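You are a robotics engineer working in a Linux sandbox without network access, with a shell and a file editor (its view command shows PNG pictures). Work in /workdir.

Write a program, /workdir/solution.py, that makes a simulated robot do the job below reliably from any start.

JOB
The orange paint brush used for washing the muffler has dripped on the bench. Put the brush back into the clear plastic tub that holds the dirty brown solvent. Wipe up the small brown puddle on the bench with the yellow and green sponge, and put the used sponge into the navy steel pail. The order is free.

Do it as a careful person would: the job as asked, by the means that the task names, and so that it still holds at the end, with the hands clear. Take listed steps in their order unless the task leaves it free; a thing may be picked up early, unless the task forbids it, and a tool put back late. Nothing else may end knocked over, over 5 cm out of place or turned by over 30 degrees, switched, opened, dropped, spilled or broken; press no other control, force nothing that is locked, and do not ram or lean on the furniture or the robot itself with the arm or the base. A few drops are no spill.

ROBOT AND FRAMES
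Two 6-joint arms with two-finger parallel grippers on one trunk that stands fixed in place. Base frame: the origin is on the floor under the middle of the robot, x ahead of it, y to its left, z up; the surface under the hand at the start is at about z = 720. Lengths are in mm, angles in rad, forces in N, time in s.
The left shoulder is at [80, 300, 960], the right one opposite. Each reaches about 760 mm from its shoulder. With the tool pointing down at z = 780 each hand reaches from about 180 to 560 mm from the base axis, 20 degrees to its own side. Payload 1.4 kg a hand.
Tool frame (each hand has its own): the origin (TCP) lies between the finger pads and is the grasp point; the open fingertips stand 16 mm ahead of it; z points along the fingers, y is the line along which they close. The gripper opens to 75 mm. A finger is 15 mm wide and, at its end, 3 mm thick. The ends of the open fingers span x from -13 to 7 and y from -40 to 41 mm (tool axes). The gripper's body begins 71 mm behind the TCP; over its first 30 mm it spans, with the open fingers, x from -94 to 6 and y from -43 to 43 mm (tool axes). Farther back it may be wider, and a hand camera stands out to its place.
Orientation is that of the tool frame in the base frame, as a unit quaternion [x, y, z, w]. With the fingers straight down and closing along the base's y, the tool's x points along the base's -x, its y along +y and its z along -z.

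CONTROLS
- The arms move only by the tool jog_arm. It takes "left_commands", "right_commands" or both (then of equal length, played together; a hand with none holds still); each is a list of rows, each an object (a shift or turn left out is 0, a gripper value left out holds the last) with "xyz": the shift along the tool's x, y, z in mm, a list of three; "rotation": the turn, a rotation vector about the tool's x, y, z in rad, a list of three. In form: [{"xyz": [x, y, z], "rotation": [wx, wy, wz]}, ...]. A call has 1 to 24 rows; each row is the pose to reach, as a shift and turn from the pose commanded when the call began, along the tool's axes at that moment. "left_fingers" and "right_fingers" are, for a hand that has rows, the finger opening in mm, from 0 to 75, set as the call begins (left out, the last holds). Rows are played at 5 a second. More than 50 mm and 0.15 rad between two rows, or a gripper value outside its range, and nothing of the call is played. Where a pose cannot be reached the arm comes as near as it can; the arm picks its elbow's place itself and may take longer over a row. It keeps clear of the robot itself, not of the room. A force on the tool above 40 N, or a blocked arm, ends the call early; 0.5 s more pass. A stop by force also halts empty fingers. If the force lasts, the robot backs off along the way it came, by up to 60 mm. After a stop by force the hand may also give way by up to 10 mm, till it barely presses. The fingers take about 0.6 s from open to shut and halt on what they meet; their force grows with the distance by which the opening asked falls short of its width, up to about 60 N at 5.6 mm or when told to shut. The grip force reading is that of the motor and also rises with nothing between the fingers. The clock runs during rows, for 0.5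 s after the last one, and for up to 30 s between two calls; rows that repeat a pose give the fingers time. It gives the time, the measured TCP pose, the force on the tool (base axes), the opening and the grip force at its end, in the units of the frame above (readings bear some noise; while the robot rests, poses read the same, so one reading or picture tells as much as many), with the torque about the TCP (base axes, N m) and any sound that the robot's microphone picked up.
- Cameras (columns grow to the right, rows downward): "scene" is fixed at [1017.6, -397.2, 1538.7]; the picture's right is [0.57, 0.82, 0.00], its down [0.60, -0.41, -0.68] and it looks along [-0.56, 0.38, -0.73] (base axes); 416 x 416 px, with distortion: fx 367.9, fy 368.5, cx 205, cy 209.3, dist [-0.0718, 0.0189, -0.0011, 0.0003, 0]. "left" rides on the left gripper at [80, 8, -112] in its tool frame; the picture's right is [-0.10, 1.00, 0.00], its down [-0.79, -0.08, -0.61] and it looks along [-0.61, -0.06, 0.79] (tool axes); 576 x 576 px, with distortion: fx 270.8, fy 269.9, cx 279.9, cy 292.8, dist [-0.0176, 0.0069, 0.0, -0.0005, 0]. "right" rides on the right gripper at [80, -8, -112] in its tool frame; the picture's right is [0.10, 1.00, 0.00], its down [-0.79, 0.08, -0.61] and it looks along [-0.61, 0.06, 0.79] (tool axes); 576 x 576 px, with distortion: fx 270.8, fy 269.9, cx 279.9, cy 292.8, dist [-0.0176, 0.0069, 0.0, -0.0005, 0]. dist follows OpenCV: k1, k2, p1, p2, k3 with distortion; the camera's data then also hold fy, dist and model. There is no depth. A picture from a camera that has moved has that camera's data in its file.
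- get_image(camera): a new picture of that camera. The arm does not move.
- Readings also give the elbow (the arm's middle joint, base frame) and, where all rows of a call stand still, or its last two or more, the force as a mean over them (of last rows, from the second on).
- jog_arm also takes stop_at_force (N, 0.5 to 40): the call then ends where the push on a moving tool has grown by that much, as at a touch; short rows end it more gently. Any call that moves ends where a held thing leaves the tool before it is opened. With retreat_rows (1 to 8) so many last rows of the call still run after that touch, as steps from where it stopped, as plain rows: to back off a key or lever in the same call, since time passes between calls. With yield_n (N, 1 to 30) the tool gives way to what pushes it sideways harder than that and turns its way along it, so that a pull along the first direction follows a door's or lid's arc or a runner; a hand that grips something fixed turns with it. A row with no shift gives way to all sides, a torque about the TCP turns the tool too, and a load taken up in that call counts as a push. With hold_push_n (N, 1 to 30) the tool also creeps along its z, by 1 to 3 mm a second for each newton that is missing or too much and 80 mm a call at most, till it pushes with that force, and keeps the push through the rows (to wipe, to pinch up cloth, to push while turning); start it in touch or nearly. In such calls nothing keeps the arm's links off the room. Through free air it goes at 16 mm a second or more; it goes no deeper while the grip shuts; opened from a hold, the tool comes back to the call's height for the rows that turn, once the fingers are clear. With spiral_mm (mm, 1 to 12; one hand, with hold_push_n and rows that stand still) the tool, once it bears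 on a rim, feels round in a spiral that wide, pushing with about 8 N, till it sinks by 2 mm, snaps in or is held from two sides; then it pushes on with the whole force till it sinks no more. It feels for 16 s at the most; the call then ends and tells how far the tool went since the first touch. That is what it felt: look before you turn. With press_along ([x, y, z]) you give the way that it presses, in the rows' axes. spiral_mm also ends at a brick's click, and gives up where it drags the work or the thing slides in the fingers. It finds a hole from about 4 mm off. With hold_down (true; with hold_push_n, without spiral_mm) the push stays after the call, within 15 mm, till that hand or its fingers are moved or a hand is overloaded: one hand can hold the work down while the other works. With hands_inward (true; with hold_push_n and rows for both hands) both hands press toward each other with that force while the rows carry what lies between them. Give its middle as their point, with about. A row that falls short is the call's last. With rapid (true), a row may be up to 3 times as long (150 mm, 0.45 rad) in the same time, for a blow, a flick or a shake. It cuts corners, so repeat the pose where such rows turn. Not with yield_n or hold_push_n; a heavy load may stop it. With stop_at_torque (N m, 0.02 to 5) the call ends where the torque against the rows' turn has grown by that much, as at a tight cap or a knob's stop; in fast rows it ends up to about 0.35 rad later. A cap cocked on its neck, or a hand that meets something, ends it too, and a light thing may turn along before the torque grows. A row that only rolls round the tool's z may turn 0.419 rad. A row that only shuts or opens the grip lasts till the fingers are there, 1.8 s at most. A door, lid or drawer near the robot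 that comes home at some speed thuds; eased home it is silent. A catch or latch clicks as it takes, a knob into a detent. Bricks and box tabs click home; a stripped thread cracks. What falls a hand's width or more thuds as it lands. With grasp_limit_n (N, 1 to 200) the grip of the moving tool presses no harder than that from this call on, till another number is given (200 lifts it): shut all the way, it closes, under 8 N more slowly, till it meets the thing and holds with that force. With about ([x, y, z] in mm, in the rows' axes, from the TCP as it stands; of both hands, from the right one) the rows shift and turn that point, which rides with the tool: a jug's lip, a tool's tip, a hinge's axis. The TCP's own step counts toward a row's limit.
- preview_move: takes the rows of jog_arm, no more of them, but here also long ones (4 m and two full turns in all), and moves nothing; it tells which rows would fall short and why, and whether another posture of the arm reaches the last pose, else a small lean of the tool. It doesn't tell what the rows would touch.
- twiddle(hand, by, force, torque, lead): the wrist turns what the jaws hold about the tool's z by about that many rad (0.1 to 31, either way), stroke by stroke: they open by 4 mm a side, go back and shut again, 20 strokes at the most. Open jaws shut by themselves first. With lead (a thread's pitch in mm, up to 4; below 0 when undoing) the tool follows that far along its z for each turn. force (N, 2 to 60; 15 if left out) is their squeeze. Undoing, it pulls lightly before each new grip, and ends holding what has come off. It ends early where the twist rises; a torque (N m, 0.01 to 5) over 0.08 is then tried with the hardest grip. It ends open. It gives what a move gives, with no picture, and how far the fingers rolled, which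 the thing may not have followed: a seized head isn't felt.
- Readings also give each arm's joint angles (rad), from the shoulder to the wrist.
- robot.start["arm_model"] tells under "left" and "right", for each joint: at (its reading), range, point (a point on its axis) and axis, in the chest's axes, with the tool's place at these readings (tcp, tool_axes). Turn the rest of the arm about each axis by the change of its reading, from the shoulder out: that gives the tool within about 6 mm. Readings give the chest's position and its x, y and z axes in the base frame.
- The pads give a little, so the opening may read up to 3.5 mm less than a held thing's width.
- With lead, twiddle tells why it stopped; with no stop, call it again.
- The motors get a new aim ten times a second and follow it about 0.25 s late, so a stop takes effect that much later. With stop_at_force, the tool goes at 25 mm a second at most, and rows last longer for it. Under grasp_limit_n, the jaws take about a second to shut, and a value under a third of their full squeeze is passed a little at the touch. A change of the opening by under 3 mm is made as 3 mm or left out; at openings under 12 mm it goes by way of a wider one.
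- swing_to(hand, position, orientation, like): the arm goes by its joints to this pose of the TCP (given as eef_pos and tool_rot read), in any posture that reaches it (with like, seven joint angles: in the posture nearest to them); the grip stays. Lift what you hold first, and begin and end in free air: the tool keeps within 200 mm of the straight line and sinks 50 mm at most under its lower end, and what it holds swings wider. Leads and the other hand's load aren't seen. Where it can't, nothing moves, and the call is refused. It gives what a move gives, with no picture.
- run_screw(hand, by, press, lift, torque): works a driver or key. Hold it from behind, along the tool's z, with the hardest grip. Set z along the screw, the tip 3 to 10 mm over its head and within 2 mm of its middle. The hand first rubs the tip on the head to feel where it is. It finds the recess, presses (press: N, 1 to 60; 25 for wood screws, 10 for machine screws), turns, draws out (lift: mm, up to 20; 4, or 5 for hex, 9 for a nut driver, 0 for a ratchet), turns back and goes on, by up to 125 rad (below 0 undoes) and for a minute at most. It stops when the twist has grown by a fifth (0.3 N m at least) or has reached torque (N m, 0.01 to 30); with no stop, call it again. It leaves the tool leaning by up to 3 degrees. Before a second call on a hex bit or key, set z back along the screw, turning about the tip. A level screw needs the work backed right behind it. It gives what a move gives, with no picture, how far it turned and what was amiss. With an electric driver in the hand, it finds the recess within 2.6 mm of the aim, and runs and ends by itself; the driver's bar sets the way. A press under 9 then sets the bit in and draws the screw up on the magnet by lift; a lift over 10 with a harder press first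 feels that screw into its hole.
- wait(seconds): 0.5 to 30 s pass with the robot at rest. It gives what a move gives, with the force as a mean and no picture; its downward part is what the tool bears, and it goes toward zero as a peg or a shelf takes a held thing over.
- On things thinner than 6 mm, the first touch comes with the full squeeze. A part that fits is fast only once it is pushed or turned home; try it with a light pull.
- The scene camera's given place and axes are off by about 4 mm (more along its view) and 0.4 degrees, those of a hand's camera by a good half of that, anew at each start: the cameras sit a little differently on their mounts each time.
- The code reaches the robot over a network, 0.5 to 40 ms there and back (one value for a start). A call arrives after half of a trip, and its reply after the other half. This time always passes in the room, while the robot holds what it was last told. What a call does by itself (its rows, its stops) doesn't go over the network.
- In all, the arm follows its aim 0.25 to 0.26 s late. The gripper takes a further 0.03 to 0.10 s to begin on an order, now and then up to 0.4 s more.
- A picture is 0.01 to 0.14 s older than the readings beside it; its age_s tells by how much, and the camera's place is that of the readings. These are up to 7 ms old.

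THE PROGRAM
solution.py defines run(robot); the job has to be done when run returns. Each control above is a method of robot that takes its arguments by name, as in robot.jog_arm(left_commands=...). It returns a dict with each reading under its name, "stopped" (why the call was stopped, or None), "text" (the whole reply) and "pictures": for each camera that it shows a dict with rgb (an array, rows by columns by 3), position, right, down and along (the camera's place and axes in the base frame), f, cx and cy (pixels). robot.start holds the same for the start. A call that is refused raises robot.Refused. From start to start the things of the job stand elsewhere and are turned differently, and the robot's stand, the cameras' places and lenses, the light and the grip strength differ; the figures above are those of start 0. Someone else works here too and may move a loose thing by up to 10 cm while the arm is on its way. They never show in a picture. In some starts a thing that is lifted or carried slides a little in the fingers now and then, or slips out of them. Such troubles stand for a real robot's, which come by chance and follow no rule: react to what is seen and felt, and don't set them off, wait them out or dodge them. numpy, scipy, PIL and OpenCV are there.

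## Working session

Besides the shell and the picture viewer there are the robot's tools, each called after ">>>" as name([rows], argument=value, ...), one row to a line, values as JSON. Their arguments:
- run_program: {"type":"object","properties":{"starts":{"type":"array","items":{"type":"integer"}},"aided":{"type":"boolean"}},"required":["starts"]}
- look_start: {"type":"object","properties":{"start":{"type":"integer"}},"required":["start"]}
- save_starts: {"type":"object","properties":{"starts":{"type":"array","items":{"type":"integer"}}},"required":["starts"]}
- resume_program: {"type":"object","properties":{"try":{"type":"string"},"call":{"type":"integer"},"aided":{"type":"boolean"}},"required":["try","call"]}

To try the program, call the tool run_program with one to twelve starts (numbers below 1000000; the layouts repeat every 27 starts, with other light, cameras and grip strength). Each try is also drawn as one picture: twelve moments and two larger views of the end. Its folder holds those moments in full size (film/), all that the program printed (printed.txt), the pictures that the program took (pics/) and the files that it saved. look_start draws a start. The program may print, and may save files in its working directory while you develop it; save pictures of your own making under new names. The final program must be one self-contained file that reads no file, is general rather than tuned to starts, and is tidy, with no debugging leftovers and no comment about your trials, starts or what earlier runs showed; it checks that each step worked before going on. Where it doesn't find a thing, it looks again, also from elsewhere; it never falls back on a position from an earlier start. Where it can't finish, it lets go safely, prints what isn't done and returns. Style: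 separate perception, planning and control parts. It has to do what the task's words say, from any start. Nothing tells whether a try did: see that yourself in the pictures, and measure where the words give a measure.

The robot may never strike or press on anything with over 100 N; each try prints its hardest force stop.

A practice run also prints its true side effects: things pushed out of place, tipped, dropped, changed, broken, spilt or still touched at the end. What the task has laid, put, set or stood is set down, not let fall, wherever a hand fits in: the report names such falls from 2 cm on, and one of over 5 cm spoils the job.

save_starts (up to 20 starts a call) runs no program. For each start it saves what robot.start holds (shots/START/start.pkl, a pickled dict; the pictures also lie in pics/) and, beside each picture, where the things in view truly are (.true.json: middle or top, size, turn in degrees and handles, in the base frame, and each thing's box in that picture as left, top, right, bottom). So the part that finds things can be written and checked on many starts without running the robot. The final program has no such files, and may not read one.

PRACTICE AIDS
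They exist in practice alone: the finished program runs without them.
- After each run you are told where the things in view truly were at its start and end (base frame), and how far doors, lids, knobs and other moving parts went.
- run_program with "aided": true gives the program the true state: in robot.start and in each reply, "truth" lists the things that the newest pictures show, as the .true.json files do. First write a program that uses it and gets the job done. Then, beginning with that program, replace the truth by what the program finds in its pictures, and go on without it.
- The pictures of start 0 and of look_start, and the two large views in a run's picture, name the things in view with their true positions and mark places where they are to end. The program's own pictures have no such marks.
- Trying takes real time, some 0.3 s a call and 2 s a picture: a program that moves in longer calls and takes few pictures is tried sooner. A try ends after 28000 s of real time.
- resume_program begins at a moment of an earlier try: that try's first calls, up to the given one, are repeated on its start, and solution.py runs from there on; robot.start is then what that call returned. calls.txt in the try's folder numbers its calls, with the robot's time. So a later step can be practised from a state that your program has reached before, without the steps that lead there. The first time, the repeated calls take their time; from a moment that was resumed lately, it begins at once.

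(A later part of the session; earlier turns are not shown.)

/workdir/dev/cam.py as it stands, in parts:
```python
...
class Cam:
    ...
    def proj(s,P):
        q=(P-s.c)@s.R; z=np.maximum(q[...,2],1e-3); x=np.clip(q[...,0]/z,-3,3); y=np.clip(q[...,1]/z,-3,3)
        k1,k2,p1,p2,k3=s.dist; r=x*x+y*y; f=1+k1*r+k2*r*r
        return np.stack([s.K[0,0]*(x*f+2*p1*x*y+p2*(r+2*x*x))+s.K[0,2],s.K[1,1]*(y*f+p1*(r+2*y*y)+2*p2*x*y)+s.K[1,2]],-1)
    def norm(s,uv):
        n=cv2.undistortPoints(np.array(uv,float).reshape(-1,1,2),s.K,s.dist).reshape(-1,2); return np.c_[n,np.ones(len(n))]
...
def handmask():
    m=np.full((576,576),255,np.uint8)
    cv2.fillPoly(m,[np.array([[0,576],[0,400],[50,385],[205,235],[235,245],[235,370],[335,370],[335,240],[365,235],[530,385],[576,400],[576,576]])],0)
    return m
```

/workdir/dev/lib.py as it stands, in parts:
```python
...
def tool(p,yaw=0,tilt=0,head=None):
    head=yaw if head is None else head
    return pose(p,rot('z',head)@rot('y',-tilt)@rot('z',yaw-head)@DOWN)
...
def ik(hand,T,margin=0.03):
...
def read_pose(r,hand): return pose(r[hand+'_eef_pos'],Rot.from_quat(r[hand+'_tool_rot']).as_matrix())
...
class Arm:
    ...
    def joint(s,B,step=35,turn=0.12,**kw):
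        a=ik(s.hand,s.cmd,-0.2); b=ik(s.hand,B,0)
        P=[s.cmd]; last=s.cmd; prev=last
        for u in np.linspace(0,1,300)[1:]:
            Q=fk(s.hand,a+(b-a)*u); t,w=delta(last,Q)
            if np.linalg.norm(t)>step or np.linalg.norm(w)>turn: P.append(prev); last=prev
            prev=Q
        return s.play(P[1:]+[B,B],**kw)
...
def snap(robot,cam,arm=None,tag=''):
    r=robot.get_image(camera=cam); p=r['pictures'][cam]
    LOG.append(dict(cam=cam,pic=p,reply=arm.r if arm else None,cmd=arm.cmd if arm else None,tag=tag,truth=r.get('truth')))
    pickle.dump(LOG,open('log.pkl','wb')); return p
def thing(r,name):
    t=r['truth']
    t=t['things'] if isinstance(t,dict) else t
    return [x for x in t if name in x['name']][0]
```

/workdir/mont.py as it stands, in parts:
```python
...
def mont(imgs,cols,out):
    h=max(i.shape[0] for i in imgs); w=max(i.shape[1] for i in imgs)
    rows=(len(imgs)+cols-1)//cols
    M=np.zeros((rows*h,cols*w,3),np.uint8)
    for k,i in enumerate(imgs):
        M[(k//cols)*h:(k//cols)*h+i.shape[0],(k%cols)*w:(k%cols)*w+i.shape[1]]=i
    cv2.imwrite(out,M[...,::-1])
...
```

```bash
cd /workdir; cat > dev/e2.py <<'E'
def run(robot):
    pickle.dump(robot.start,open('start.pkl','wb'))
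    L=Arm(robot,'left'); R=Arm(robot,'right')
    T=tool([420,60,1000],-np.pi/2+0.2,1.25); print(ik('left',T))
    L.joint(T,fingers=0)
    for yaw,f in ((0.4,75),(0.4+1.57,75),(0.4-1.57,75),(0.4-1.57,0)):
        T=tool([370,-170,900],yaw-0.2,0.0); print(ik('right',T))
        R.joint(T,fingers=f); snap(robot,'left',R); snap(robot,'scene',R); snap(robot,'right',R)
E
cat dev/lib.py dev/e2.py > solution.py
```

```text
(no output)
```

>>> run_program(starts=[22])

```text
start 22: the program ran to its end; ended at 18 s after 18 calls; force stops 0; side effects: sponge was laid on the spill, not wiped over it; picture: runs/006_start22/film.png
truly, at the start (base frame, mm): orange paint brush middle [373.0, -66.0, 726.0], turned -109.0 degrees; clear plastic tub middle [450.0, 243.0, 749.0], turned 166.0 degrees; sponge middle [618.0, 262.0, 736.0]; navy steel pail middle [674.0, -144.0, 795.0], turned -2.0 degrees; chrome heat shield middle [725.0, 285.0, 728.0], turned -76.0 degrees; exhaust paint lid middle [725.0, 155.0, 722.0], turned -90.0 degrees
truly, at the end (base frame, mm): orange paint brush middle [373.0, -66.0, 726.0], turned -109.0 degrees; clear plastic tub middle [450.0, 243.0, 749.0], turned 166.0 degrees; sponge middle [618.0, 262.0, 736.0]; navy steel pail middle [674.0, -144.0, 795.0], turned -2.0 degrees; exhaust paint lid middle [725.0, 155.0, 722.0], turned -90.0 degrees
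[-0.29  0.11  2.05  0.03 -0.99  0.53]
[0.37 0.45 1.6  1.1  0.   0.17]
[ 0.52  0.33  1.76  1.05  0.   -1.25]
[0.27 0.27 1.84 1.03 0.   1.64]
[0.27 0.27 1.84 1.03 0.   1.64]
```

```bash
cd /workdir; cat > dev/shape.py <<'E'
import sys,pickle; sys.path.insert(0,'dev'); sys.path.insert(0,'.')
from lib import *; from cam import *; from mont import mont
L=pickle.load(open('runs/006_start22/log.pkl','rb'))
ims=[]
for l in L:
    if l['cam']!='left': continue
    c=Cam(l['pic']); T=read_pose(l['reply'],'right')
    # rectify on the tool's symmetry plane that faces the camera best
    v=T[:3,:3].T@(c.c-T[:3,3]); 
    A,B=np.meshgrid(np.arange(-150,150,.6),np.arange(-330,40,.6))
    P=np.stack([A,0*A,B],-1) if abs(v[1])>abs(v[0]) else np.stack([0*A-44,A,B],-1)
    uv=c.proj(P@T[:3,:3].T+T[:3,3]).astype(np.float32)
    im=cv2.remap(c.rgb,uv[...,0],uv[...,1],cv2.INTER_CUBIC); im=(255*(im/255.)**.6).astype(np.uint8)
    for a in range(-150,150,50):
        x=int((a+150)/.6); im[:,x]=im[:,x]*.6+np.array([100,100,0]); cv2.putText(im,str(a),(x+2,12),0,.4,(255,255,0))
    for b in range(-300,40,50):
        y=int((b+330)/.6); im[y]=im[y]*.6+np.array([100,100,0]); cv2.putText(im,str(b),(2,y-2),0,.4,(255,255,0))
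    print(v); ims.append(im)
mont(ims,4,'v/a.png')
E
python3 dev/shape.py
```

```text
[-105.26  350.34  -63.81]
[-352.11  -97.9   -60.35]
[346.77 106.65 -57.9 ]
[348.65 104.18 -59.  ]
```

View /workdir/v/a.png

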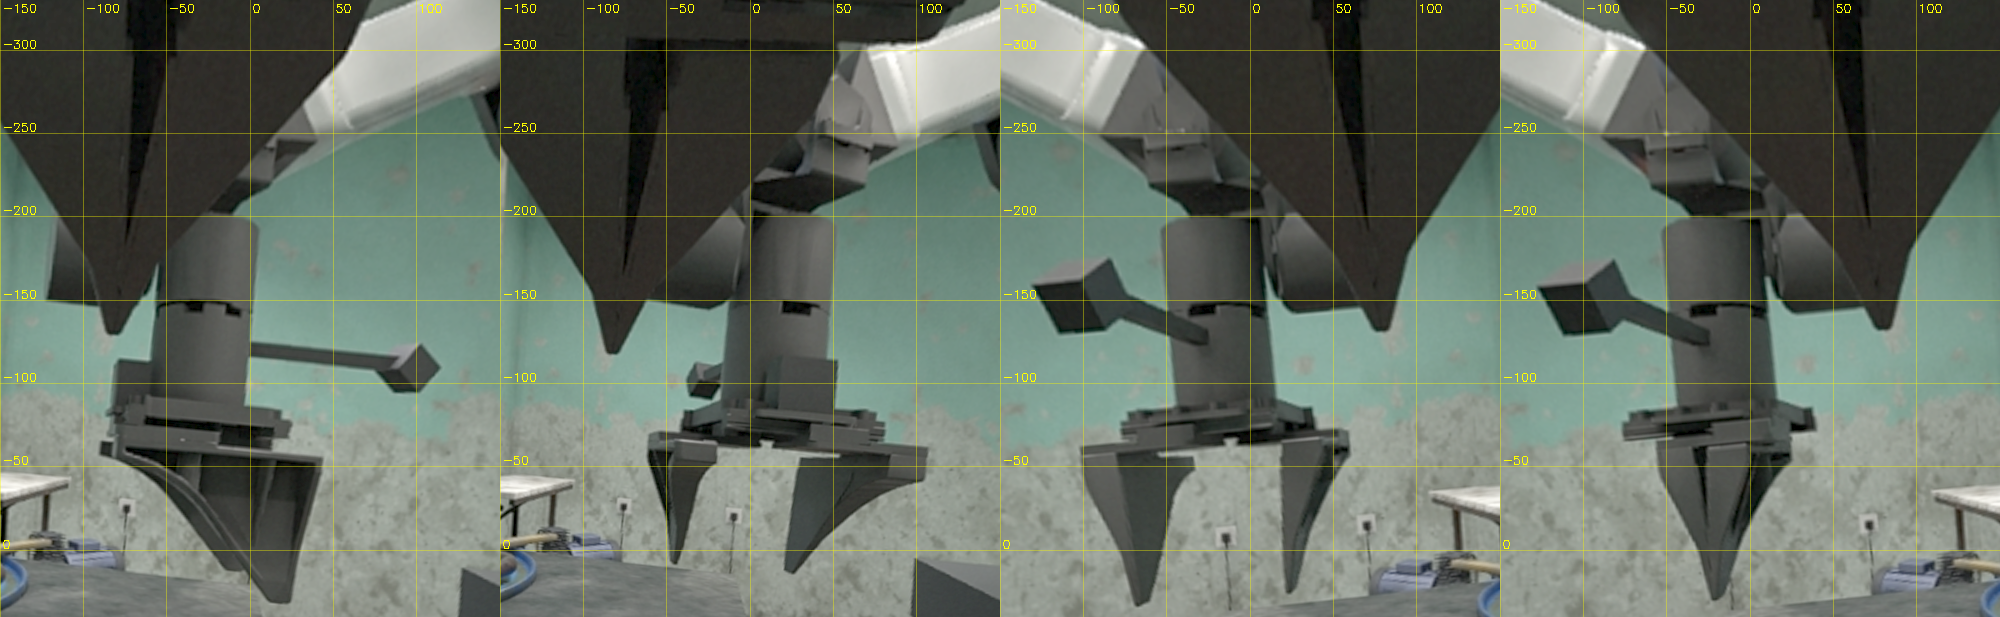

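```bash
cd /workdir; mkdir -p src; cat > src/a_geometry.py <<'E'
"""Put the brush into the solvent tub, wipe up the puddle, put the sponge into the pail.

Lengths are in mm and angles in rad. Poses are 4 x 4 matrices in the base frame.
The parts are: geometry, perception, planning, control and the job itself.
"""
import itertools
import math

import cv2
import numpy as np
from scipy.optimize import least_squares, minimize
from scipy.spatial.transform import Rotation

# ======================================================================================
# Geometry: poses, the arm's kinematics and the sizes of the things
# ======================================================================================

BENCH = 720.0
HANDS = ("left", "right")
SIDE = {"left": 1.0, "right": -1.0}
UP = np.array([0.0, 0.0, 1.0])

UPPER_ARM, FOREARM, WRIST_LINK, ELBOW_KINK = 264.0, 252.2, 73.9, 0.24
WRIST_TO_TCP = np.array([44.0, 0.0, 166.5])
JOINT_LOW = np.array([-1.4, -1.0, 0.30, -1.536, -1.536, -2.059])
JOINT_HIGH = np.array([1.4, 2.059, 2.90, 1.536, 1.536, 2.059])
FINGERTIP = 16.0
FULL_OPENING = 75.0

SPONGE_SIZE = np.array([90.0, 60.0, 32.0])
BRUSH_SIZE = np.array([187.0, 28.0, 12.0])
TUB_SIZE = np.array([169.0, 106.0, 58.0])
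PAIL_RADIUS, PAIL_HEIGHT, PAIL_FLOOR = 95.0, 150.0, 7.0


def turn(axis, angle):
    """The rotation matrix about the axis "x", "y" or "z"."""
    c, s = math.cos(angle), math.sin(angle)
    if axis == "x":
        return np.array([[1, 0, 0], [0, c, -s], [0, s, c]])
    if axis == "y":
        return np.array([[c, 0, s], [0, 1, 0], [-s, 0, c]])
    return np.array([[c, -s, 0], [s, c, 0], [0, 0, 1]])


def pose(position=(0, 0, 0), axes=None):
    result = np.eye(4)
    result[:3, 3] = position
    if axes is not None:
        result[:3, :3] = axes
    return result


def flat_pose(x, y, yaw, z=BENCH):
    return pose((x, y, z), turn("z", yaw))


def yaw_of(frame):
    return math.atan2(frame[1, 0], frame[0, 0])


def inverse(frame):
    return pose(-frame[:3, :3].T @ frame[:3, 3], frame[:3, :3].T)


def apply(frame, points):
    return np.asarray(points, float) @ frame[:3, :3].T + frame[:3, 3]


def shifted(frame, shift):
    return pose(frame[:3, 3] + shift, frame[:3, :3])


def twist(vector):
    """The pose for a shift and a rotation vector."""
    return pose(vector[:3], Rotation.from_rotvec(vector[3:]).as_matrix())


def difference(a, b):
    """The shift and rotation vector that lead from pose a to pose b, in the axes of a."""
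    step = inverse(a) @ b
    return np.r_[step[:3, 3], cv2.Rodrigues(step[:3, :3])[0].ravel()]


def between(a, b, share):
    return a @ twist(difference(a, b) * share)


def wrap(angle, period=2 * math.pi):
    return (angle + period / 2) % period - period / 2


def downward(yaw=0.0, lean=0.0, side_lean=0.0):
    """Tool axes with the fingers down, the hand camera facing along yaw, leaning forward."""
    return turn("z", yaw) @ turn("x", side_lean) @ turn("y", math.pi - lean)


def arm_base(hand):
    return np.array([60.0, 300.0 * SIDE[hand], 960.0])


def bearing(hand, point):
    base = arm_base(hand)
    return math.atan2(point[1] - base[1], point[0] - base[0])


def arm_chain(hand, joints):
    """The shoulder, elbow, forearm end, wrist centre, wrist motor and the tool's pose."""
    yaw, lift, elbow, pitch, swing, roll = joints
    plane = turn("z", yaw)
    angles = np.array([lift, lift + elbow - ELBOW_KINK, lift + elbow + pitch])
    links = np.c_[np.sin(angles), np.zeros(3), np.cos(angles)] * [[UPPER_ARM], [FOREARM], [WRIST_LINK]]
    places = arm_base(hand) + np.cumsum(np.vstack([[20.0, 0, 0], links]), axis=0) @ plane.T
    wrist = plane @ turn("y", angles[2])
    axes = wrist @ turn("x", -swing) @ turn("z", roll)
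    return np.vstack([places, places[3] - 68.0 * wrist[:, 0]]), pose(places[3] + axes @ WRIST_TO_TCP, axes)


def tool_pose(hand, joints):
    return arm_chain(hand, joints)[1]


def solve_joints(hand, tool):
    """The joint angles for a tool pose, and how far the pose lies beyond the straight arm."""
    wrist = tool[:3, 3] - tool[:3, :3] @ WRIST_TO_TCP - arm_base(hand)
    yaw = math.atan2(wrist[1], wrist[0])
    axes = turn("z", -yaw) @ tool[:3, :3]
    swing = math.asin(min(1.0, max(-1.0, axes[1, 2])))
    slope = math.atan2(axes[0, 2], axes[2, 2]) % (2 * math.pi)
    out = math.hypot(wrist[0], wrist[1]) - 20.0 - WRIST_LINK * math.sin(slope)
    up = wrist[2] - WRIST_LINK * math.cos(slope)
    cosine = (out * out + up * up - UPPER_ARM ** 2 - FOREARM ** 2) / (2 * UPPER_ARM * FOREARM)
    bend = math.acos(min(1.0, max(-1.0, cosine)))
    lift = math.atan2(out, up) - math.atan2(FOREARM * math.sin(bend), UPPER_ARM + FOREARM * math.cos(bend))
    rest = (turn("y", slope) @ turn("x", -swing)).T @ axes
    joints = np.array([yaw, lift, bend + ELBOW_KINK, slope - lift - bend - ELBOW_KINK, swing, yaw_of(rest)])
    return joints, math.hypot(out, up) - UPPER_ARM - FOREARM


def reach(hand, tool, margin=0.07, spare=7.0):
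    """The joint angles for a tool pose, or None unless it lies well within the arm's range."""
    joints, beyond = solve_joints(hand, tool)
    if beyond > -spare or np.any(joints < JOINT_LOW + margin) or np.any(joints > JOINT_HIGH - margin):
        return None
    return joints


E
cat > src/b_camera.py <<'E'
# ======================================================================================
# Perception: pictures and calibration
# ======================================================================================

WORK_AREA = (220.0, 900.0, -500.0, 440.0)


class Sheet:
    """A level grid of points over the bench on which pictures are laid out."""

    def __init__(self, area=WORK_AREA, cell=1.0):
        self.corner, self.cell = np.array([area[0], area[2]]), cell
        self.x, self.y = np.meshgrid(np.arange(area[0], area[1], cell), np.arange(area[2], area[3], cell))

    @classmethod
    def around(cls, point, half, cell=1.0):
        return cls((point[0] - half, point[0] + half, point[1] - half, point[1] + half), cell)

    def points(self, height):
        return np.stack([self.x, self.y, np.full_like(self.x, height)], axis=-1)

    def to_bench(self, cells):
        return self.corner + np.asarray(cells, float) * self.cell

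    def to_cells(self, points):
        return (np.asarray(points, float)[..., :2] - self.corner) / self.cell


class View:
    """One picture with its lens and its camera's pose, which the calibration refines."""

    def __init__(self, camera, picture):
        self.camera = camera
        self.rgb = np.ascontiguousarray(picture["rgb"], dtype=np.uint8)
        u, _, v = np.linalg.svd(np.array([picture["right"], picture["down"], picture["along"]], float).T)
        self.given = pose(picture["position"], u @ v)
        self.pose = self.given
        self.focal = float(picture["f"])
        self.lens = np.array([[self.focal, 0, picture["cx"]],
                              [0, picture.get("fy", self.focal), picture["cy"]], [0, 0, 1]], float)
        self.distortion = np.array(picture.get("dist", np.zeros(5)), float)
        self.open = np.ones(self.rgb.shape[:2], np.uint8)
        self.joints = None

    @property
    def position(self):
        return self.pose[:3, 3]

    def project(self, points):
        local = (np.asarray(points, float) - self.position) @ self.pose[:3, :3]
        depth = np.maximum(local[..., 2], 1e-3)
        x, y = np.clip(local[..., 0] / depth, -1.6, 1.6), np.clip(local[..., 1] / depth, -1.6, 1.6)
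        k1, k2, p1, p2, k3 = self.distortion
        r = x * x + y * y
        radial = 1 + r * (k1 + r * (k2 + r * k3))
        column = self.lens[0, 0] * (x * radial + 2 * p1 * x * y + p2 * (r + 2 * x * x)) + self.lens[0, 2]
        row = self.lens[1, 1] * (y * radial + p1 * (r + 2 * y * y) + 2 * p2 * x * y) + self.lens[1, 2]
        return np.where(local[..., 2:] > 1.0, np.stack([column, row], axis=-1), -1000.0)

    def rays(self, pixels):
        """The directions of pixels in the camera's axes."""
        flat = cv2.undistortPoints(np.array(pixels, float).reshape(-1, 1, 2), self.lens, self.distortion)
        return np.c_[flat.reshape(-1, 2), np.ones(len(flat))]

    def land(self, rays, height):
        """Where rays meet the level plane at that height."""
        directions = rays @ self.pose[:3, :3].T
        return self.position + directions * ((height - self.position[2]) / np.minimum(directions[:, 2:], -1e-3))

    def sample(self, image, points):
        """The image's values at a two-dimensional array of points in space; 0 outside."""
        pixels = self.project(points).astype(np.float32)
        return cv2.remap(image, pixels[..., 0], pixels[..., 1], cv2.INTER_LINEAR)

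    def sees(self, points):
        """Whether points fall in the picture and clear of the camera's own hand."""
        points = np.asarray(points, float)
        grid = points if points.ndim == 3 else points.reshape(1, -1, 3)
        return (self.sample(self.open * 255, grid) == 255).reshape(points.shape[:-1])

    def footprint(self, points):
        """The length that one pixel covers on a level surface at these points."""
        offset = np.asarray(points, float) - self.position
        return np.sum(offset ** 2, axis=-1) / (self.focal * np.maximum(-offset[..., 2], 1.0))

    def hide(self, points, grow=3):
        """Marks the outline of a convex body as hidden."""
        local = (points - self.position) @ self.pose[:3, :3]
        pixels = self.project(points[local[:, 2] > 5.0])
        if len(pixels) >= 3:
            hull = cv2.convexHull(pixels.astype(np.int32))
            cv2.fillConvexPoly(self.open, hull, 0)
            cv2.polylines(self.open, [hull], True, 0, 2 * grow)


def blur(image, sigma):
    return cv2.GaussianBlur(np.asarray(image, np.float32), (0, 0), sigma)


def masked_blur(image, mask, sigma):
    return blur(image * mask, sigma) / (blur(mask, sigma) + 1e-6)


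class Calibration:
    """Fits the arms' joint offsets and the cameras' mounts so that all pictures agree on the bench's marks."""

    HAND_SPREAD = np.r_[np.radians([1.5, 0.8, 1.2, 1.5, 1.5, 1.5]), 2.5, 2.5, 3.0, np.radians([0.3] * 3)]
    SCENE_SPREAD = np.r_[4.0, 4.0, 8.0, np.radians([0.4] * 3)]
    HAND_PLAY = np.r_[1.2, 1.2, 1.2, np.radians([0.25] * 3)]
    SCENE_PLAY = np.r_[0.05, 0.05, 0.05, np.radians([0.005] * 3)]
    SLOTS = {"left": slice(0, 12), "right": slice(12, 24), "scene": slice(24, 30)}
    PARTNERS = 7

    def __init__(self, mounts):
        self.mounts = mounts
        self.spread = np.r_[self.HAND_SPREAD, self.HAND_SPREAD, self.SCENE_SPREAD]
        self.errors = np.zeros(len(self.spread))
        self.views, self.marks, self.pairs = [], [], []
        self.sheet = Sheet(cell=1.25)
        self.sift = cv2.SIFT_create(1200, contrastThreshold=0.02)

    def joint_offsets(self, hand):
        return self.errors[self.SLOTS[hand]][:6]

    def true_pose(self, hand, read):
        return tool_pose(hand, solve_joints(hand, read)[0] + self.joint_offsets(hand))

    def read_pose(self, hand, true):
        return tool_pose(hand, solve_joints(hand, true)[0] - self.joint_offsets(hand))

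    def camera_mount(self, hand):
        return self.mounts[hand] @ twist(self.errors[self.SLOTS[hand]][6:])

    def predict(self, view, errors=None):
        own = (self.errors if errors is None else errors)[self.SLOTS[view.camera]]
        if view.camera == "scene":
            return view.given @ twist(own)
        return tool_pose(view.camera, view.joints + own[:6]) @ self.mounts[view.camera] @ twist(own[6:])

    def links(self, camera):
        """How many pairs of pictures tie that camera to the others."""
        return sum(camera in (self.views[a].camera, self.views[b].camera) for a, b, _, _ in self.pairs)

    def add(self, view):
        marks = self._find_marks(view)
        if marks is None:
            return
        found = [(other, self._match(view, marks, other)) for other in range(len(self.views))
                 if "scene" != view.camera or "scene" != self.views[other].camera]
        found = sorted((item for item in found if item[1] is not None),
                       key=lambda item: (self.views[item[0]].camera != "scene", -len(item[1][0])))
        for other, (mine, theirs) in found[:self.PARTNERS]:
            self.pairs.append((len(self.views), other, marks[0][mine], self.marks[other][0][theirs]))
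        self.views.append(view)
        self.marks.append(marks)

    def _find_marks(self, view):
        points = self.sheet.points(BENCH)
        usable = view.sees(points) & (view.footprint(points) < 5.0)
        usable = cv2.erode(usable.astype(np.uint8), np.ones((7, 7), np.uint8))
        grey = cv2.cvtColor(view.rgb, cv2.COLOR_RGB2GRAY).astype(np.float32)
        shade = blur(np.log(view.sample(blur(grey, 0.6), points) + 8.0), 0.8)
        detail = np.clip(128 + 500 * (shade - masked_blur(shade, usable, 12)) * usable, 0, 255).astype(np.uint8)
        spots = {}
        for spot in self.sift.detect(detail, usable):
            spot.angle = 0.0
            spots[spot.pt] = spot
        if len(spots) < 12:
            return None
        spots, looks = self.sift.compute(detail, list(spots.values()))
        places = self.sheet.to_bench([spot.pt for spot in spots])
        return view.rays(view.project(np.c_[places, np.full(len(places), BENCH)])), looks

    def _match(self, view, marks, other):
        here = view.land(marks[0], BENCH)[:, :2]
        there = self.views[other].land(self.marks[other][0], BENCH)[:, :2]
        a, b = marks[1], self.marks[other][1]
        unlike = np.sum(a * a, axis=1)[:, None] + np.sum(b * b, axis=1) - 2 * a @ b.T
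        apart = np.sum(here ** 2, axis=1)[:, None] + np.sum(there ** 2, axis=1) - 2 * here @ there.T
        unlike[apart > 70.0 ** 2] = 1e8
        best, second = np.partition(unlike, 1, axis=1)[:, :2].T
        mine = np.flatnonzero((best < 0.64 * second) & (best < 330.0 ** 2))
        if len(mine) < 12:
            return None
        theirs = np.argmin(unlike[mine], axis=1)
        _, agree = cv2.findHomography(here[mine], there[theirs], cv2.RANSAC, 2.0)
        if agree is None or agree.sum() < 12:
            return None
        keep = np.flatnonzero(agree)
        keep = keep[::len(keep) // 60 + 1]
        return mine[keep], theirs[keep]

    @staticmethod
    def _landing(view, rays):
        """Where rays meet the bench, how that changes with the camera's pose, and its blur."""
        points = view.land(rays, BENCH)
        arms = points - view.position
        axes = view.pose[:3, :3].T
        motion = np.concatenate([np.broadcast_to(axes, (len(arms), 3, 3)), np.cross(axes, arms[:, None])], axis=1)
        slide = motion[..., :2] - motion[..., 2:] * (arms[:, :2] / arms[:, 2:])[:, None]
        return points[:, :2], slide.transpose(0, 2, 1), view.footprint(points)

    def solve(self, rounds=7):
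        shared = len(self.errors)
        size = shared + 6 * len(self.views)
        block = [np.arange(6) + shared + 6 * index for index in range(len(self.views))]
        for left_over in reversed(range(rounds)):
            normal, gradient = np.zeros((size, size)), np.zeros(size)

            def account(columns, slopes, misfit):
                normal[np.ix_(columns, columns)] += slopes.T @ slopes
                gradient[columns] += slopes.T @ misfit

            account(np.arange(shared), np.diag(1 / self.spread), self.errors / self.spread)
            for view, columns in zip(self.views, block):
                play = self.SCENE_PLAY if view.camera == "scene" else self.HAND_PLAY
                own = np.arange(shared)[self.SLOTS[view.camera]]
                expected = self.predict(view)
                slopes = np.array([difference(expected, self.predict(view, self.errors + nudge)) / nudge.sum()
                                   for nudge in np.diag(self.spread * 0.05)[own]]).T
                account(np.r_[own, columns], np.c_[-slopes, np.eye(6)] / play[:, None],
                        difference(expected, view.pose) / play)
            tolerance = max(1.0, 2.5 ** (left_over - 2))
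            for a, b, rays_a, rays_b in self.pairs:
                place_a, slope_a, blur_a = self._landing(self.views[a], rays_a)
                place_b, slope_b, blur_b = self._landing(self.views[b], rays_b)
                noise = 0.5 + 0.4 * np.hypot(blur_a, blur_b)
                gap = np.linalg.norm(place_a - place_b, axis=1) / (noise * tolerance)
                weight = 1 / (noise * np.sqrt(1 + gap ** 2))
                slopes = np.concatenate([slope_a, -slope_b], axis=2) * weight[:, None, None]
                account(np.r_[block[a], block[b]], slopes.reshape(-1, 12),
                        ((place_a - place_b) * weight[:, None]).ravel())
            step = -np.linalg.solve(normal, gradient)
            self.errors = self.errors + step[:shared]
            for view, columns in zip(self.views, block):
                view.pose = view.pose @ twist(step[columns])


E
cat > dev/tcal.py <<'E'
import sys,pickle,time
exec(open('src/a_geometry.py').read()+open('src/b_camera.py').read())
sys.path.insert(0,'dev'); from cam import handmask
np.set_printoptions(precision=2,suppress=True,linewidth=200)
rp=lambda r,h: pose(r[h+'_eef_pos'],Rotation.from_quat(r[h+'_tool_rot']).as_matrix())
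for run in sys.argv[1:]:
    L=pickle.load(open(run+'/log.pkl','rb')); st=pickle.load(open(run+'/start.pkl','rb')); O=pickle.load(open(run+'/ba.pkl','rb'))
    mounts={h:inverse(rp(st,h))@View(h,st['pictures'][h]).given for h in HANDS}
    for sel in ([0,2,3,4,15,17,18,20],range(30)):
        cal=Calibration(mounts); t=time.time()
        cal.add(View('scene',st['pictures']['scene']))
        for i in sel:
            l=L[i]; v=View(l['cam'],l['pic']); v.open=handmask()//255; v.joints=solve_joints(v.camera,v.given@inverse(mounts[v.camera]))[0]; cal.add(v)
        t1=time.time(); cal.solve()
        print(run,len(cal.pairs),'t %.1f %.1f'%(t1-t,time.time()-t1))
        for h in HANDS:
            e=cal.errors[cal.SLOTS[h]]
            D=np.array([(cal.true_pose(h,T)@cal.camera_mount(h)@inverse(mounts[h]))[:3,3]-Tt[:3,3] for hh,T,Tt,c,_ in O if hh==h])
            print('  ',h,np.degrees(e[:6]),e[6:9],np.degrees(e[9:]),'vs BA mean',D.mean(0),'sd',D.std(0))
        print('   scene',cal.errors[24:27],np.degrees(cal.errors[27:]))
E
OMP_NUM_THREADS=1 python3 dev/tcal.py runs/005_start0 runs/005_start3 runs/005_start9
```

```text
runs/005_start0 34 t 1.8 0.1
   left [-0.68 -0.35  0.56  0.88  2.89  0.79] [-1.28 -0.39 -0.84] [ 0.12 -0.12  0.  ] vs BA mean [-7.39  0.51 -0.6 ] sd [1.03 1.08 0.76]
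   right [ 0.82  0.09  0.35  0.12 -0.71 -0.53] [ 0.44 -1.72 -1.76] [0.24 0.16 0.08] vs BA mean [-5.31 -0.73 -0.88] sd [1.15 1.22 0.52]
   scene [-2.54 -1.27  7.32] [-0.01 -0.01 -0.26]
runs/005_start0 188 t 7.9 0.4
   left [-0.89 -0.14  0.75  0.41  2.67  0.64] [-1.52  0.95 -2.6 ] [ 0.04 -0.11  0.  ] vs BA mean [-7.42 -1.95 -0.59] sd [0.71 1.19 0.53]
   right [ 0.76 -0.08  0.71  0.11 -0.61 -0.57] [ 0.48 -1.2  -1.57] [0.09 0.11 0.04] vs BA mean [-6.   -1.24 -0.84] sd [1.1  1.09 0.47]
   scene [-4.41 -1.66  7.6 ] [-0.04  0.02 -0.25]
runs/005_start3 33 t 1.8 0.1
   left [ 0.4   0.16 -0.25  1.5   1.41  1.14] [-0.96 -0.12 -0.28] [0.07 0.02 0.11] vs BA mean [-12.01  10.51   1.48] sd [1.3  2.07 0.61]
   right [ 1.36 -0.34  0.35 -1.71 -1.05 -0.03] [ 0.03 -3.11 -1.11] [0.06 0.1  0.08] vs BA mean [-9.91  5.67  2.04] sd [1.1  1.43 0.5 ]
   scene [ 7.41 -2.14 -2.09] [0.07 0.05 0.03]
runs/005_start3 187 t 9.0 0.4
   left [0.31 0.4  0.05 1.   1.19 1.  ] [-1.12  1.59 -2.41] [-0.01  0.06  0.14] vs BA mean [-12.19   9.12   1.43] sd [0.94 2.06 0.47]
   right [ 1.56 -0.49  0.78 -1.97 -0.91  0.04] [-0.65 -2.62 -1.05] [-0.05  0.    0.03] vs BA mean [-10.54   6.37   1.62] sd [1.28 1.2  0.56]
   scene [15.3  -4.48  1.9 ] [-0.01 -0.25  0.01]
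runs/005_start9 34 t 1.8 0.1
   left [ 0.34 -0.19  0.36 -0.42  0.62 -1.69] [-0.21  1.68  2.64] [-0.03  0.05 -0.04] vs BA mean [-4.69  0.3  -1.68] sd [1.09 0.78 0.61]
   right [ 0.02  0.02  0.3  -0.83  0.49 -1.4 ] [ 1.74 -1.28 -0.76] [0.14 0.22 0.03] vs BA mean [-2.95  1.33 -2.05] sd [0.79 1.03 0.67]
   scene [ 1.28 -2.2   8.56] [-0.2   0.13 -0.12]
runs/005_start9 189 t 8.9 0.4
   left [-0.11  0.05  0.41 -0.75  0.41 -2.04] [0.33 2.57 1.93] [-0.15  0.1  -0.03] vs BA mean [-4.54 -3.2  -2.16] sd [0.69 0.74 0.45]
   right [-0.12 -0.23  0.88 -0.88  0.65 -1.5 ] [ 1.7  -1.09 -0.31] [-0.12  0.14 -0.03] vs BA mean [-4.02  0.1  -2.63] sd [0.79 0.89 0.59]
   scene [ 2.14 -3.2  13.44] [-0.18  0.02 -0.01]
```

```bash
cd /workdir; cat > src/d_shapes.py <<'E'
# ======================================================================================
# Planning: the shapes of the hand and of the things, and paths clear of them
# ======================================================================================

def finger_corners(side, opening):
    """The corners of one wedge-shaped finger in the tool's axes: four at its tip, four at its root."""
    tip = [(x, side * (opening / 2 + y), FINGERTIP) for x in (-13.0, 7.0) for y in (0.0, 3.0)]
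    root = [(x, side * (opening / 2 + y), -62.0) for x in (-90.0, 7.0) for y in (0.0, 33.0)]
    return np.array(tip + root)


def box_corners(low, high):
    return np.array(list(itertools.product(*zip(low, high))), float)


def box_balls(low, high, spacing=15.0):
    """Points all over a box, as balls (x, y, z, radius) without radius."""
    counts = np.ceil((np.array(high) - low) / spacing).astype(int) + 1
    points = np.array(list(itertools.product(*map(np.linspace, low, high, counts))))
    return np.c_[points, np.zeros(len(points))]


def rod_balls(start, end, radius, count):
    return np.c_[np.linspace(start, end, count), np.full(count, radius)]


def moved(frame, balls):
    return np.c_[apply(frame, balls[:, :3]), balls[:, 3]]


class HandShape:
    """The fingers and the rest of a hand, with what it holds, as balls in the tool's axes."""

    def __init__(self, hand, opening, load=None):
        self.hand = hand
        edges = []
        for side in (1, -1):
            corners = finger_corners(side, opening)
            corners = np.vstack([corners[:4], (corners[0:2] + corners[2:4]) / 2,
                                 corners[4:], (corners[4:6] + corners[6:8]) / 2])
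            edges += [rod_balls(corners[index], corners[index + 6], 0.0, 9) for index in range(6)]
        self.fingers = np.vstack(edges)
        self.body = np.vstack([
            box_balls((-94, -46, -101), (6, 46, -66), 20.0),
            rod_balls((-44, 0, -100), (-44, 0, -190), 31.0, 6),
            rod_balls((-10, 0, -114), (70, 8 * SIDE[hand], -114), 7.0, 10),
            [(82, 8 * SIDE[hand], -114, 17.0)]])
        self.load = np.zeros((0, 4)) if load is None else load

    def limbs(self, joints):
        """The balls of the hand's body and of the arm, in the base frame."""
        places, tool = arm_chain(self.hand, joints)
        return np.vstack([moved(tool, self.body), rod_balls(places[1], places[2], 40.0, 8),
                          rod_balls(places[2], places[3], 38.0, 3), [np.r_[places[4], 42.0]]])

    def whole(self, joints):
        tool = tool_pose(self.hand, joints)
        return np.vstack([self.limbs(joints), moved(tool, self.fingers), moved(tool, self.load)])


def rectangle_distance(offsets, halves):
    """The signed distance of points from a box about the origin, in any number of dimensions."""
    beyond = np.abs(offsets) - halves
    return np.linalg.norm(np.maximum(beyond, 0), axis=1) + np.minimum(beyond.max(axis=1), 0)


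class Floor:
    """The bench top."""

    @staticmethod
    def distance(points):
        return points[:, 2] - BENCH


class Block:
    """A box that stands on the bench."""

    def __init__(self, frame, size):
        self.into, self.halves = inverse(shifted(frame, UP * size[2] / 2)), np.array(size) / 2

    def distance(self, points):
        return rectangle_distance(apply(self.into, points), self.halves)


class Drum:
    """The pail taken as solid, or with hollow, its wall alone."""

    def __init__(self, frame, hollow=False):
        self.middle, self.hollow = frame[:2, 3], hollow

    def distance(self, points):
        out = np.linalg.norm(points[:, :2] - self.middle, axis=1)
        across = (out - (PAIL_RADIUS - 4.0), 4.0) if self.hollow else (out, PAIL_RADIUS)
        return rectangle_distance(np.c_[across[0], points[:, 2] - BENCH], (across[1], PAIL_HEIGHT))


class Basin:
    """The tub's sloping wall."""

    def __init__(self, frame):
        self.into = inverse(frame)

    def distance(self, points):
        local = apply(self.into, points)
        inset = 5.0 + 5.0 * np.clip(1 - local[:, 2] / TUB_SIZE[2], 0, 1)
        across = rectangle_distance(local[:, :2], TUB_SIZE[:2] / 2) + inset
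        return rectangle_distance(np.c_[across, local[:, 2]], (4.0, TUB_SIZE[2]))


class Cluster:
    """Balls, such as those of the other arm."""

    def __init__(self, balls):
        self.balls = balls

    def distance(self, points):
        apart = np.linalg.norm(points[:, None] - self.balls[:, :3], axis=2) - self.balls[:, 3]
        return apart.min(axis=1)


def clearance(balls, obstacles):
    if len(balls) == 0:
        return math.inf
    return min((float(np.min(thing.distance(balls[:, :3]) - balls[:, 3])) for thing in obstacles), default=math.inf)


E
cat > dev/common.py <<'E'
import sys,pickle,time,json,glob,os
def load(*parts):
    src=''.join(open(f).read() for f in sorted(glob.glob('/workdir/src/*.py')) if os.path.basename(f)[0] in parts[0])
    return compile(src,'src','exec')
def truth(s):
    import numpy as np, math
    T={}
    for t in json.load(open(f'/workdir/shots/{s%27}/pics/000_scene.true.json'))['things']: T.update(conv(t))
    return T
def conv(t):
    import numpy as np, math
    n=t['name']; c=t['centre']
    def fp(y):
        M=np.eye(4); M[:2,:2]=[[math.cos(y),-math.sin(y)],[math.sin(y),math.cos(y)]]; M[:3,3]=[c[0],c[1],720]; return M
    if n=='sponge':
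        k=np.array(t['corners'])[:,:2]; e=[k[1]-k[0]+k[2]-k[3],k[2]-k[1]+k[3]-k[0]]; e=max(e,key=np.linalg.norm); return {'sponge':fp(math.atan2(e[1],e[0]))}
    if 'brush' in n: return {'brush':fp(math.radians(t['yaw']))}
    if 'tub' in n: return {'tub':fp(math.radians(t['yaw']+90))}
    if 'pail' in n: return {'pail':fp(0)}
    return {}
E
cat > dev/reach1.py <<'E'
import sys; sys.path.insert(0,'dev'); from common import *; exec(load('ad'))
for s in range(27):
    T=truth(s); S=T['sponge']; obs=[Drum(T['pail']),Block(T['tub'],TUB_SIZE)]; out=[]
    for h in HANDS:
        sh=HandShape(h,75); best=None
        for flip,off,lean,side in itertools.product((0,np.pi),(0,-12,12,-24,24),range(-20,55,5),(0,-6,6,-12,12)):
            R=downward(flip,np.radians(lean),np.radians(side))
            G=S@pose(np.array([off,0,12+abs(side)*.5])-R@[-3,0,16],R); q=reach(h,G)
            if q is None: continue
            cost=abs(lean)/10+abs(side)/3+abs(off)/8
            if best and cost>=best[0]: continue
            if clearance(sh.limbs(q),obs+[Floor])<10 or clearance(moved(G,sh.fingers),obs)<5: continue
            best=(round(cost,1),off,lean,side)
        out.append(best)
    print(s,S[:2,3],'r %.0f %.0f'%tuple(np.linalg.norm(S[:2,3]-arm_base(h)[:2]) for h in HANDS),'mis',[int(np.degrees(wrap(yaw_of(S)-bearing(h,S[:3,3]),np.pi))) for h in HANDS],out,'| pail r %.0f %.0f'%tuple(np.linalg.norm(T['pail'][:2,3]-arm_base(h)[:2]) for h in HANDS))
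E
python3 dev/reach1.py
```

```text
0 [616. 162.] r 573 723 mis [-78, 47] [(4.0, 0, 0, -12), None] | pail r 768 658
1 [578.  42.] r 579 621 mis [-63, 56] [(3.0, 0, -10, -6), None] | pail r 715 567
2 [654.  -6.] r 668 663 mis [-8, -61] [(4.5, 0, 45, 0), None] | pail r 752 577
3 [657.  58.] r 644 696 mis [31, -21] [(4.5, 0, 45, 0), (6.5, 12, 50, 0)] | pail r 798 712
4 [685.  56.] r 671 719 mis [-47, 81] [(9.0, 0, 50, 12), None] | pail r 857 739
5 [612.  57.] r 603 657 mis [-31, -88] [(3.0, 0, 30, 0), None] | pail r 758 593
6 [608. 155.] r 567 712 mis [89, 34] [(4.0, 0, 0, 12), None] | pail r 746 654
7 [576.  59.] r 570 629 mis [22, -37] [(2.0, 0, 20, 0), (4.0, 0, 40, 0)] | pail r 752 583
8 [591.  74.] r 577 649 mis [-76, 45] [(4.0, 0, 0, -12), (11.5, -24, 45, -12)] | pail r 711 542
9 [614.  64.] r 602 663 mis [57, 1] [(4.5, 0, 45, 0), (4.5, 0, 45, 0)] | pail r 722 541
10 [669. 197.] r 618 786 mis [88, 39] [None, None] | pail r 807 700
11 [587.  83.] r 570 651 mis [21, -37] [(2.0, 0, 20, 0), (5.0, 0, 50, 0)] | pail r 657 496
12 [525. 222.] r 471 699 mis [-66, 55] [(0.0, 0, 0, 0), None] | pail r 730 668
13 [620. 121.] r 588 701 mis [-51, 74] [(4.5, 0, 25, 6), None] | pail r 786 609
14 [635. 114.] r 604 709 mis [86, 32] [None, None] | pail r 726 631
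15 [623. 127.] r 589 707 mis [-67, 57] [(4.0, 0, 0, -12), None] | pail r 783 696
16 [546. 131.] r 515 650 mis [-8, -69] [(1.0, 0, 10, 0), None] | pail r 684 498
17 [582. 138.] r 547 681 mis [-88, 34] [(2.0, 0, 0, 6), (8.0, 24, 50, 0)] | pail r 764 664
18 [578. 111.] r 551 661 mis [-45, 75] [(2.0, 0, 20, 0), None] | pail r 764 628
19 [627.  71.] r 611 678 mis [-16, -71] [(3.0, 0, 30, 0), None] | pail r 759 606
20 [591.  80.] r 575 653 mis [-26, -84] [(2.5, 0, 25, 0), None] | pail r 817 630
21 [625.   4.] r 638 642 mis [-75, 48] [None, (6.5, 0, 45, -6)] | pail r 826 663
22 [618. 262.] r 559 792 mis [2, -46] [(2.0, 0, 20, 0), None] | pail r 758 634
23 [679.   8.] r 684 691 mis [-55, 73] [None, None] | pail r 899 707
24 [547. 123.] r 518 645 mis [70, 9] [(0.0, 0, 0, 0), (4.0, 0, 40, 0)] | pail r 762 601
25 [621. 123.] r 588 703 mis [-17, -71] [(2.5, 0, 25, 0), None] | pail r 708 599
26 [611. 215.] r 558 754 mis [-69, 58] [(2.0, 0, -20, 0), None] | pail r 771 669
```

```bash
cd /workdir; cat > dev/mosaic.py <<'E'
import sys; sys.path.insert(0,'dev'); sys.path.insert(0,'.'); from common import *; exec(load('ab'))
from cam import handmask; from mont import mont
rp=lambda r,h: pose(r[h+'_eef_pos'],Rotation.from_quat(r[h+'_tool_rot']).as_matrix())
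ims=[]
for s in (0,3,9):
    run=f'runs/005_start{s}'
    L=pickle.load(open(run+'/log.pkl','rb')); st=pickle.load(open(run+'/start.pkl','rb'))
    mounts={h:inverse(rp(st,h))@View(h,st['pictures'][h]).given for h in HANDS}
    cal=Calibration(mounts); cal.add(View('scene',st['pictures']['scene']))
    for l in L:
        v=View(l['cam'],l['pic']); v.open=handmask()//255; v.joints=solve_joints(v.camera,v.given@inverse(mounts[v.camera]))[0]; cal.add(v)
    cal.solve()
    sh=Sheet((230,830,-300,400),1.0); P=sh.points(BENCH); St=[]
    for v in cal.views[1:]:
        t=np.log(v.sample(v.rgb,P).astype(np.float32)+4); m=v.sees(P)&(v.footprint(P)<2.5)
        t-=np.median(t[m&(sh.x>350)&(sh.y<250)],axis=0); t[~m]=np.nan; St.append(t)
    import warnings; warnings.simplefilter('ignore')
    M=np.nan_to_num(np.nanmedian(St,axis=0))
    im=np.clip(np.exp(M)*110,0,255).astype(np.uint8)
    ch=np.clip(128+(M-M.mean(2,keepdims=True))*700,0,255).astype(np.uint8)
    for I in (im,ch):
        T=truth(s)
        for n,sz in (('sponge',SPONGE_SIZE),('brush',BRUSH_SIZE)):
            c=sh.to_cells(apply(T[n],np.array([[1,1,0],[1,-1,0],[-1,-1,0],[-1,1,0]])*sz/2)); cv2.polylines(I,[c.round().astype(np.int32)],True,(255,0,255),1)
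        for x in range(300,830,100): cv2.putText(I,str(x),(x-230,12),0,.4,(255,255,0)); I[:20,x-230]=255
        for y in range(-200,400,100): cv2.putText(I,str(y),(0,y+300),0,.4,(255,255,0)); I[y+300,:20]=255
    ims.append((im,ch))
mont([a for a,b in ims]+[b for a,b in ims],3,'v/a.png')
E
OMP_NUM_THREADS=1 python3 dev/mosaic.py
```

```text
(no output)
```

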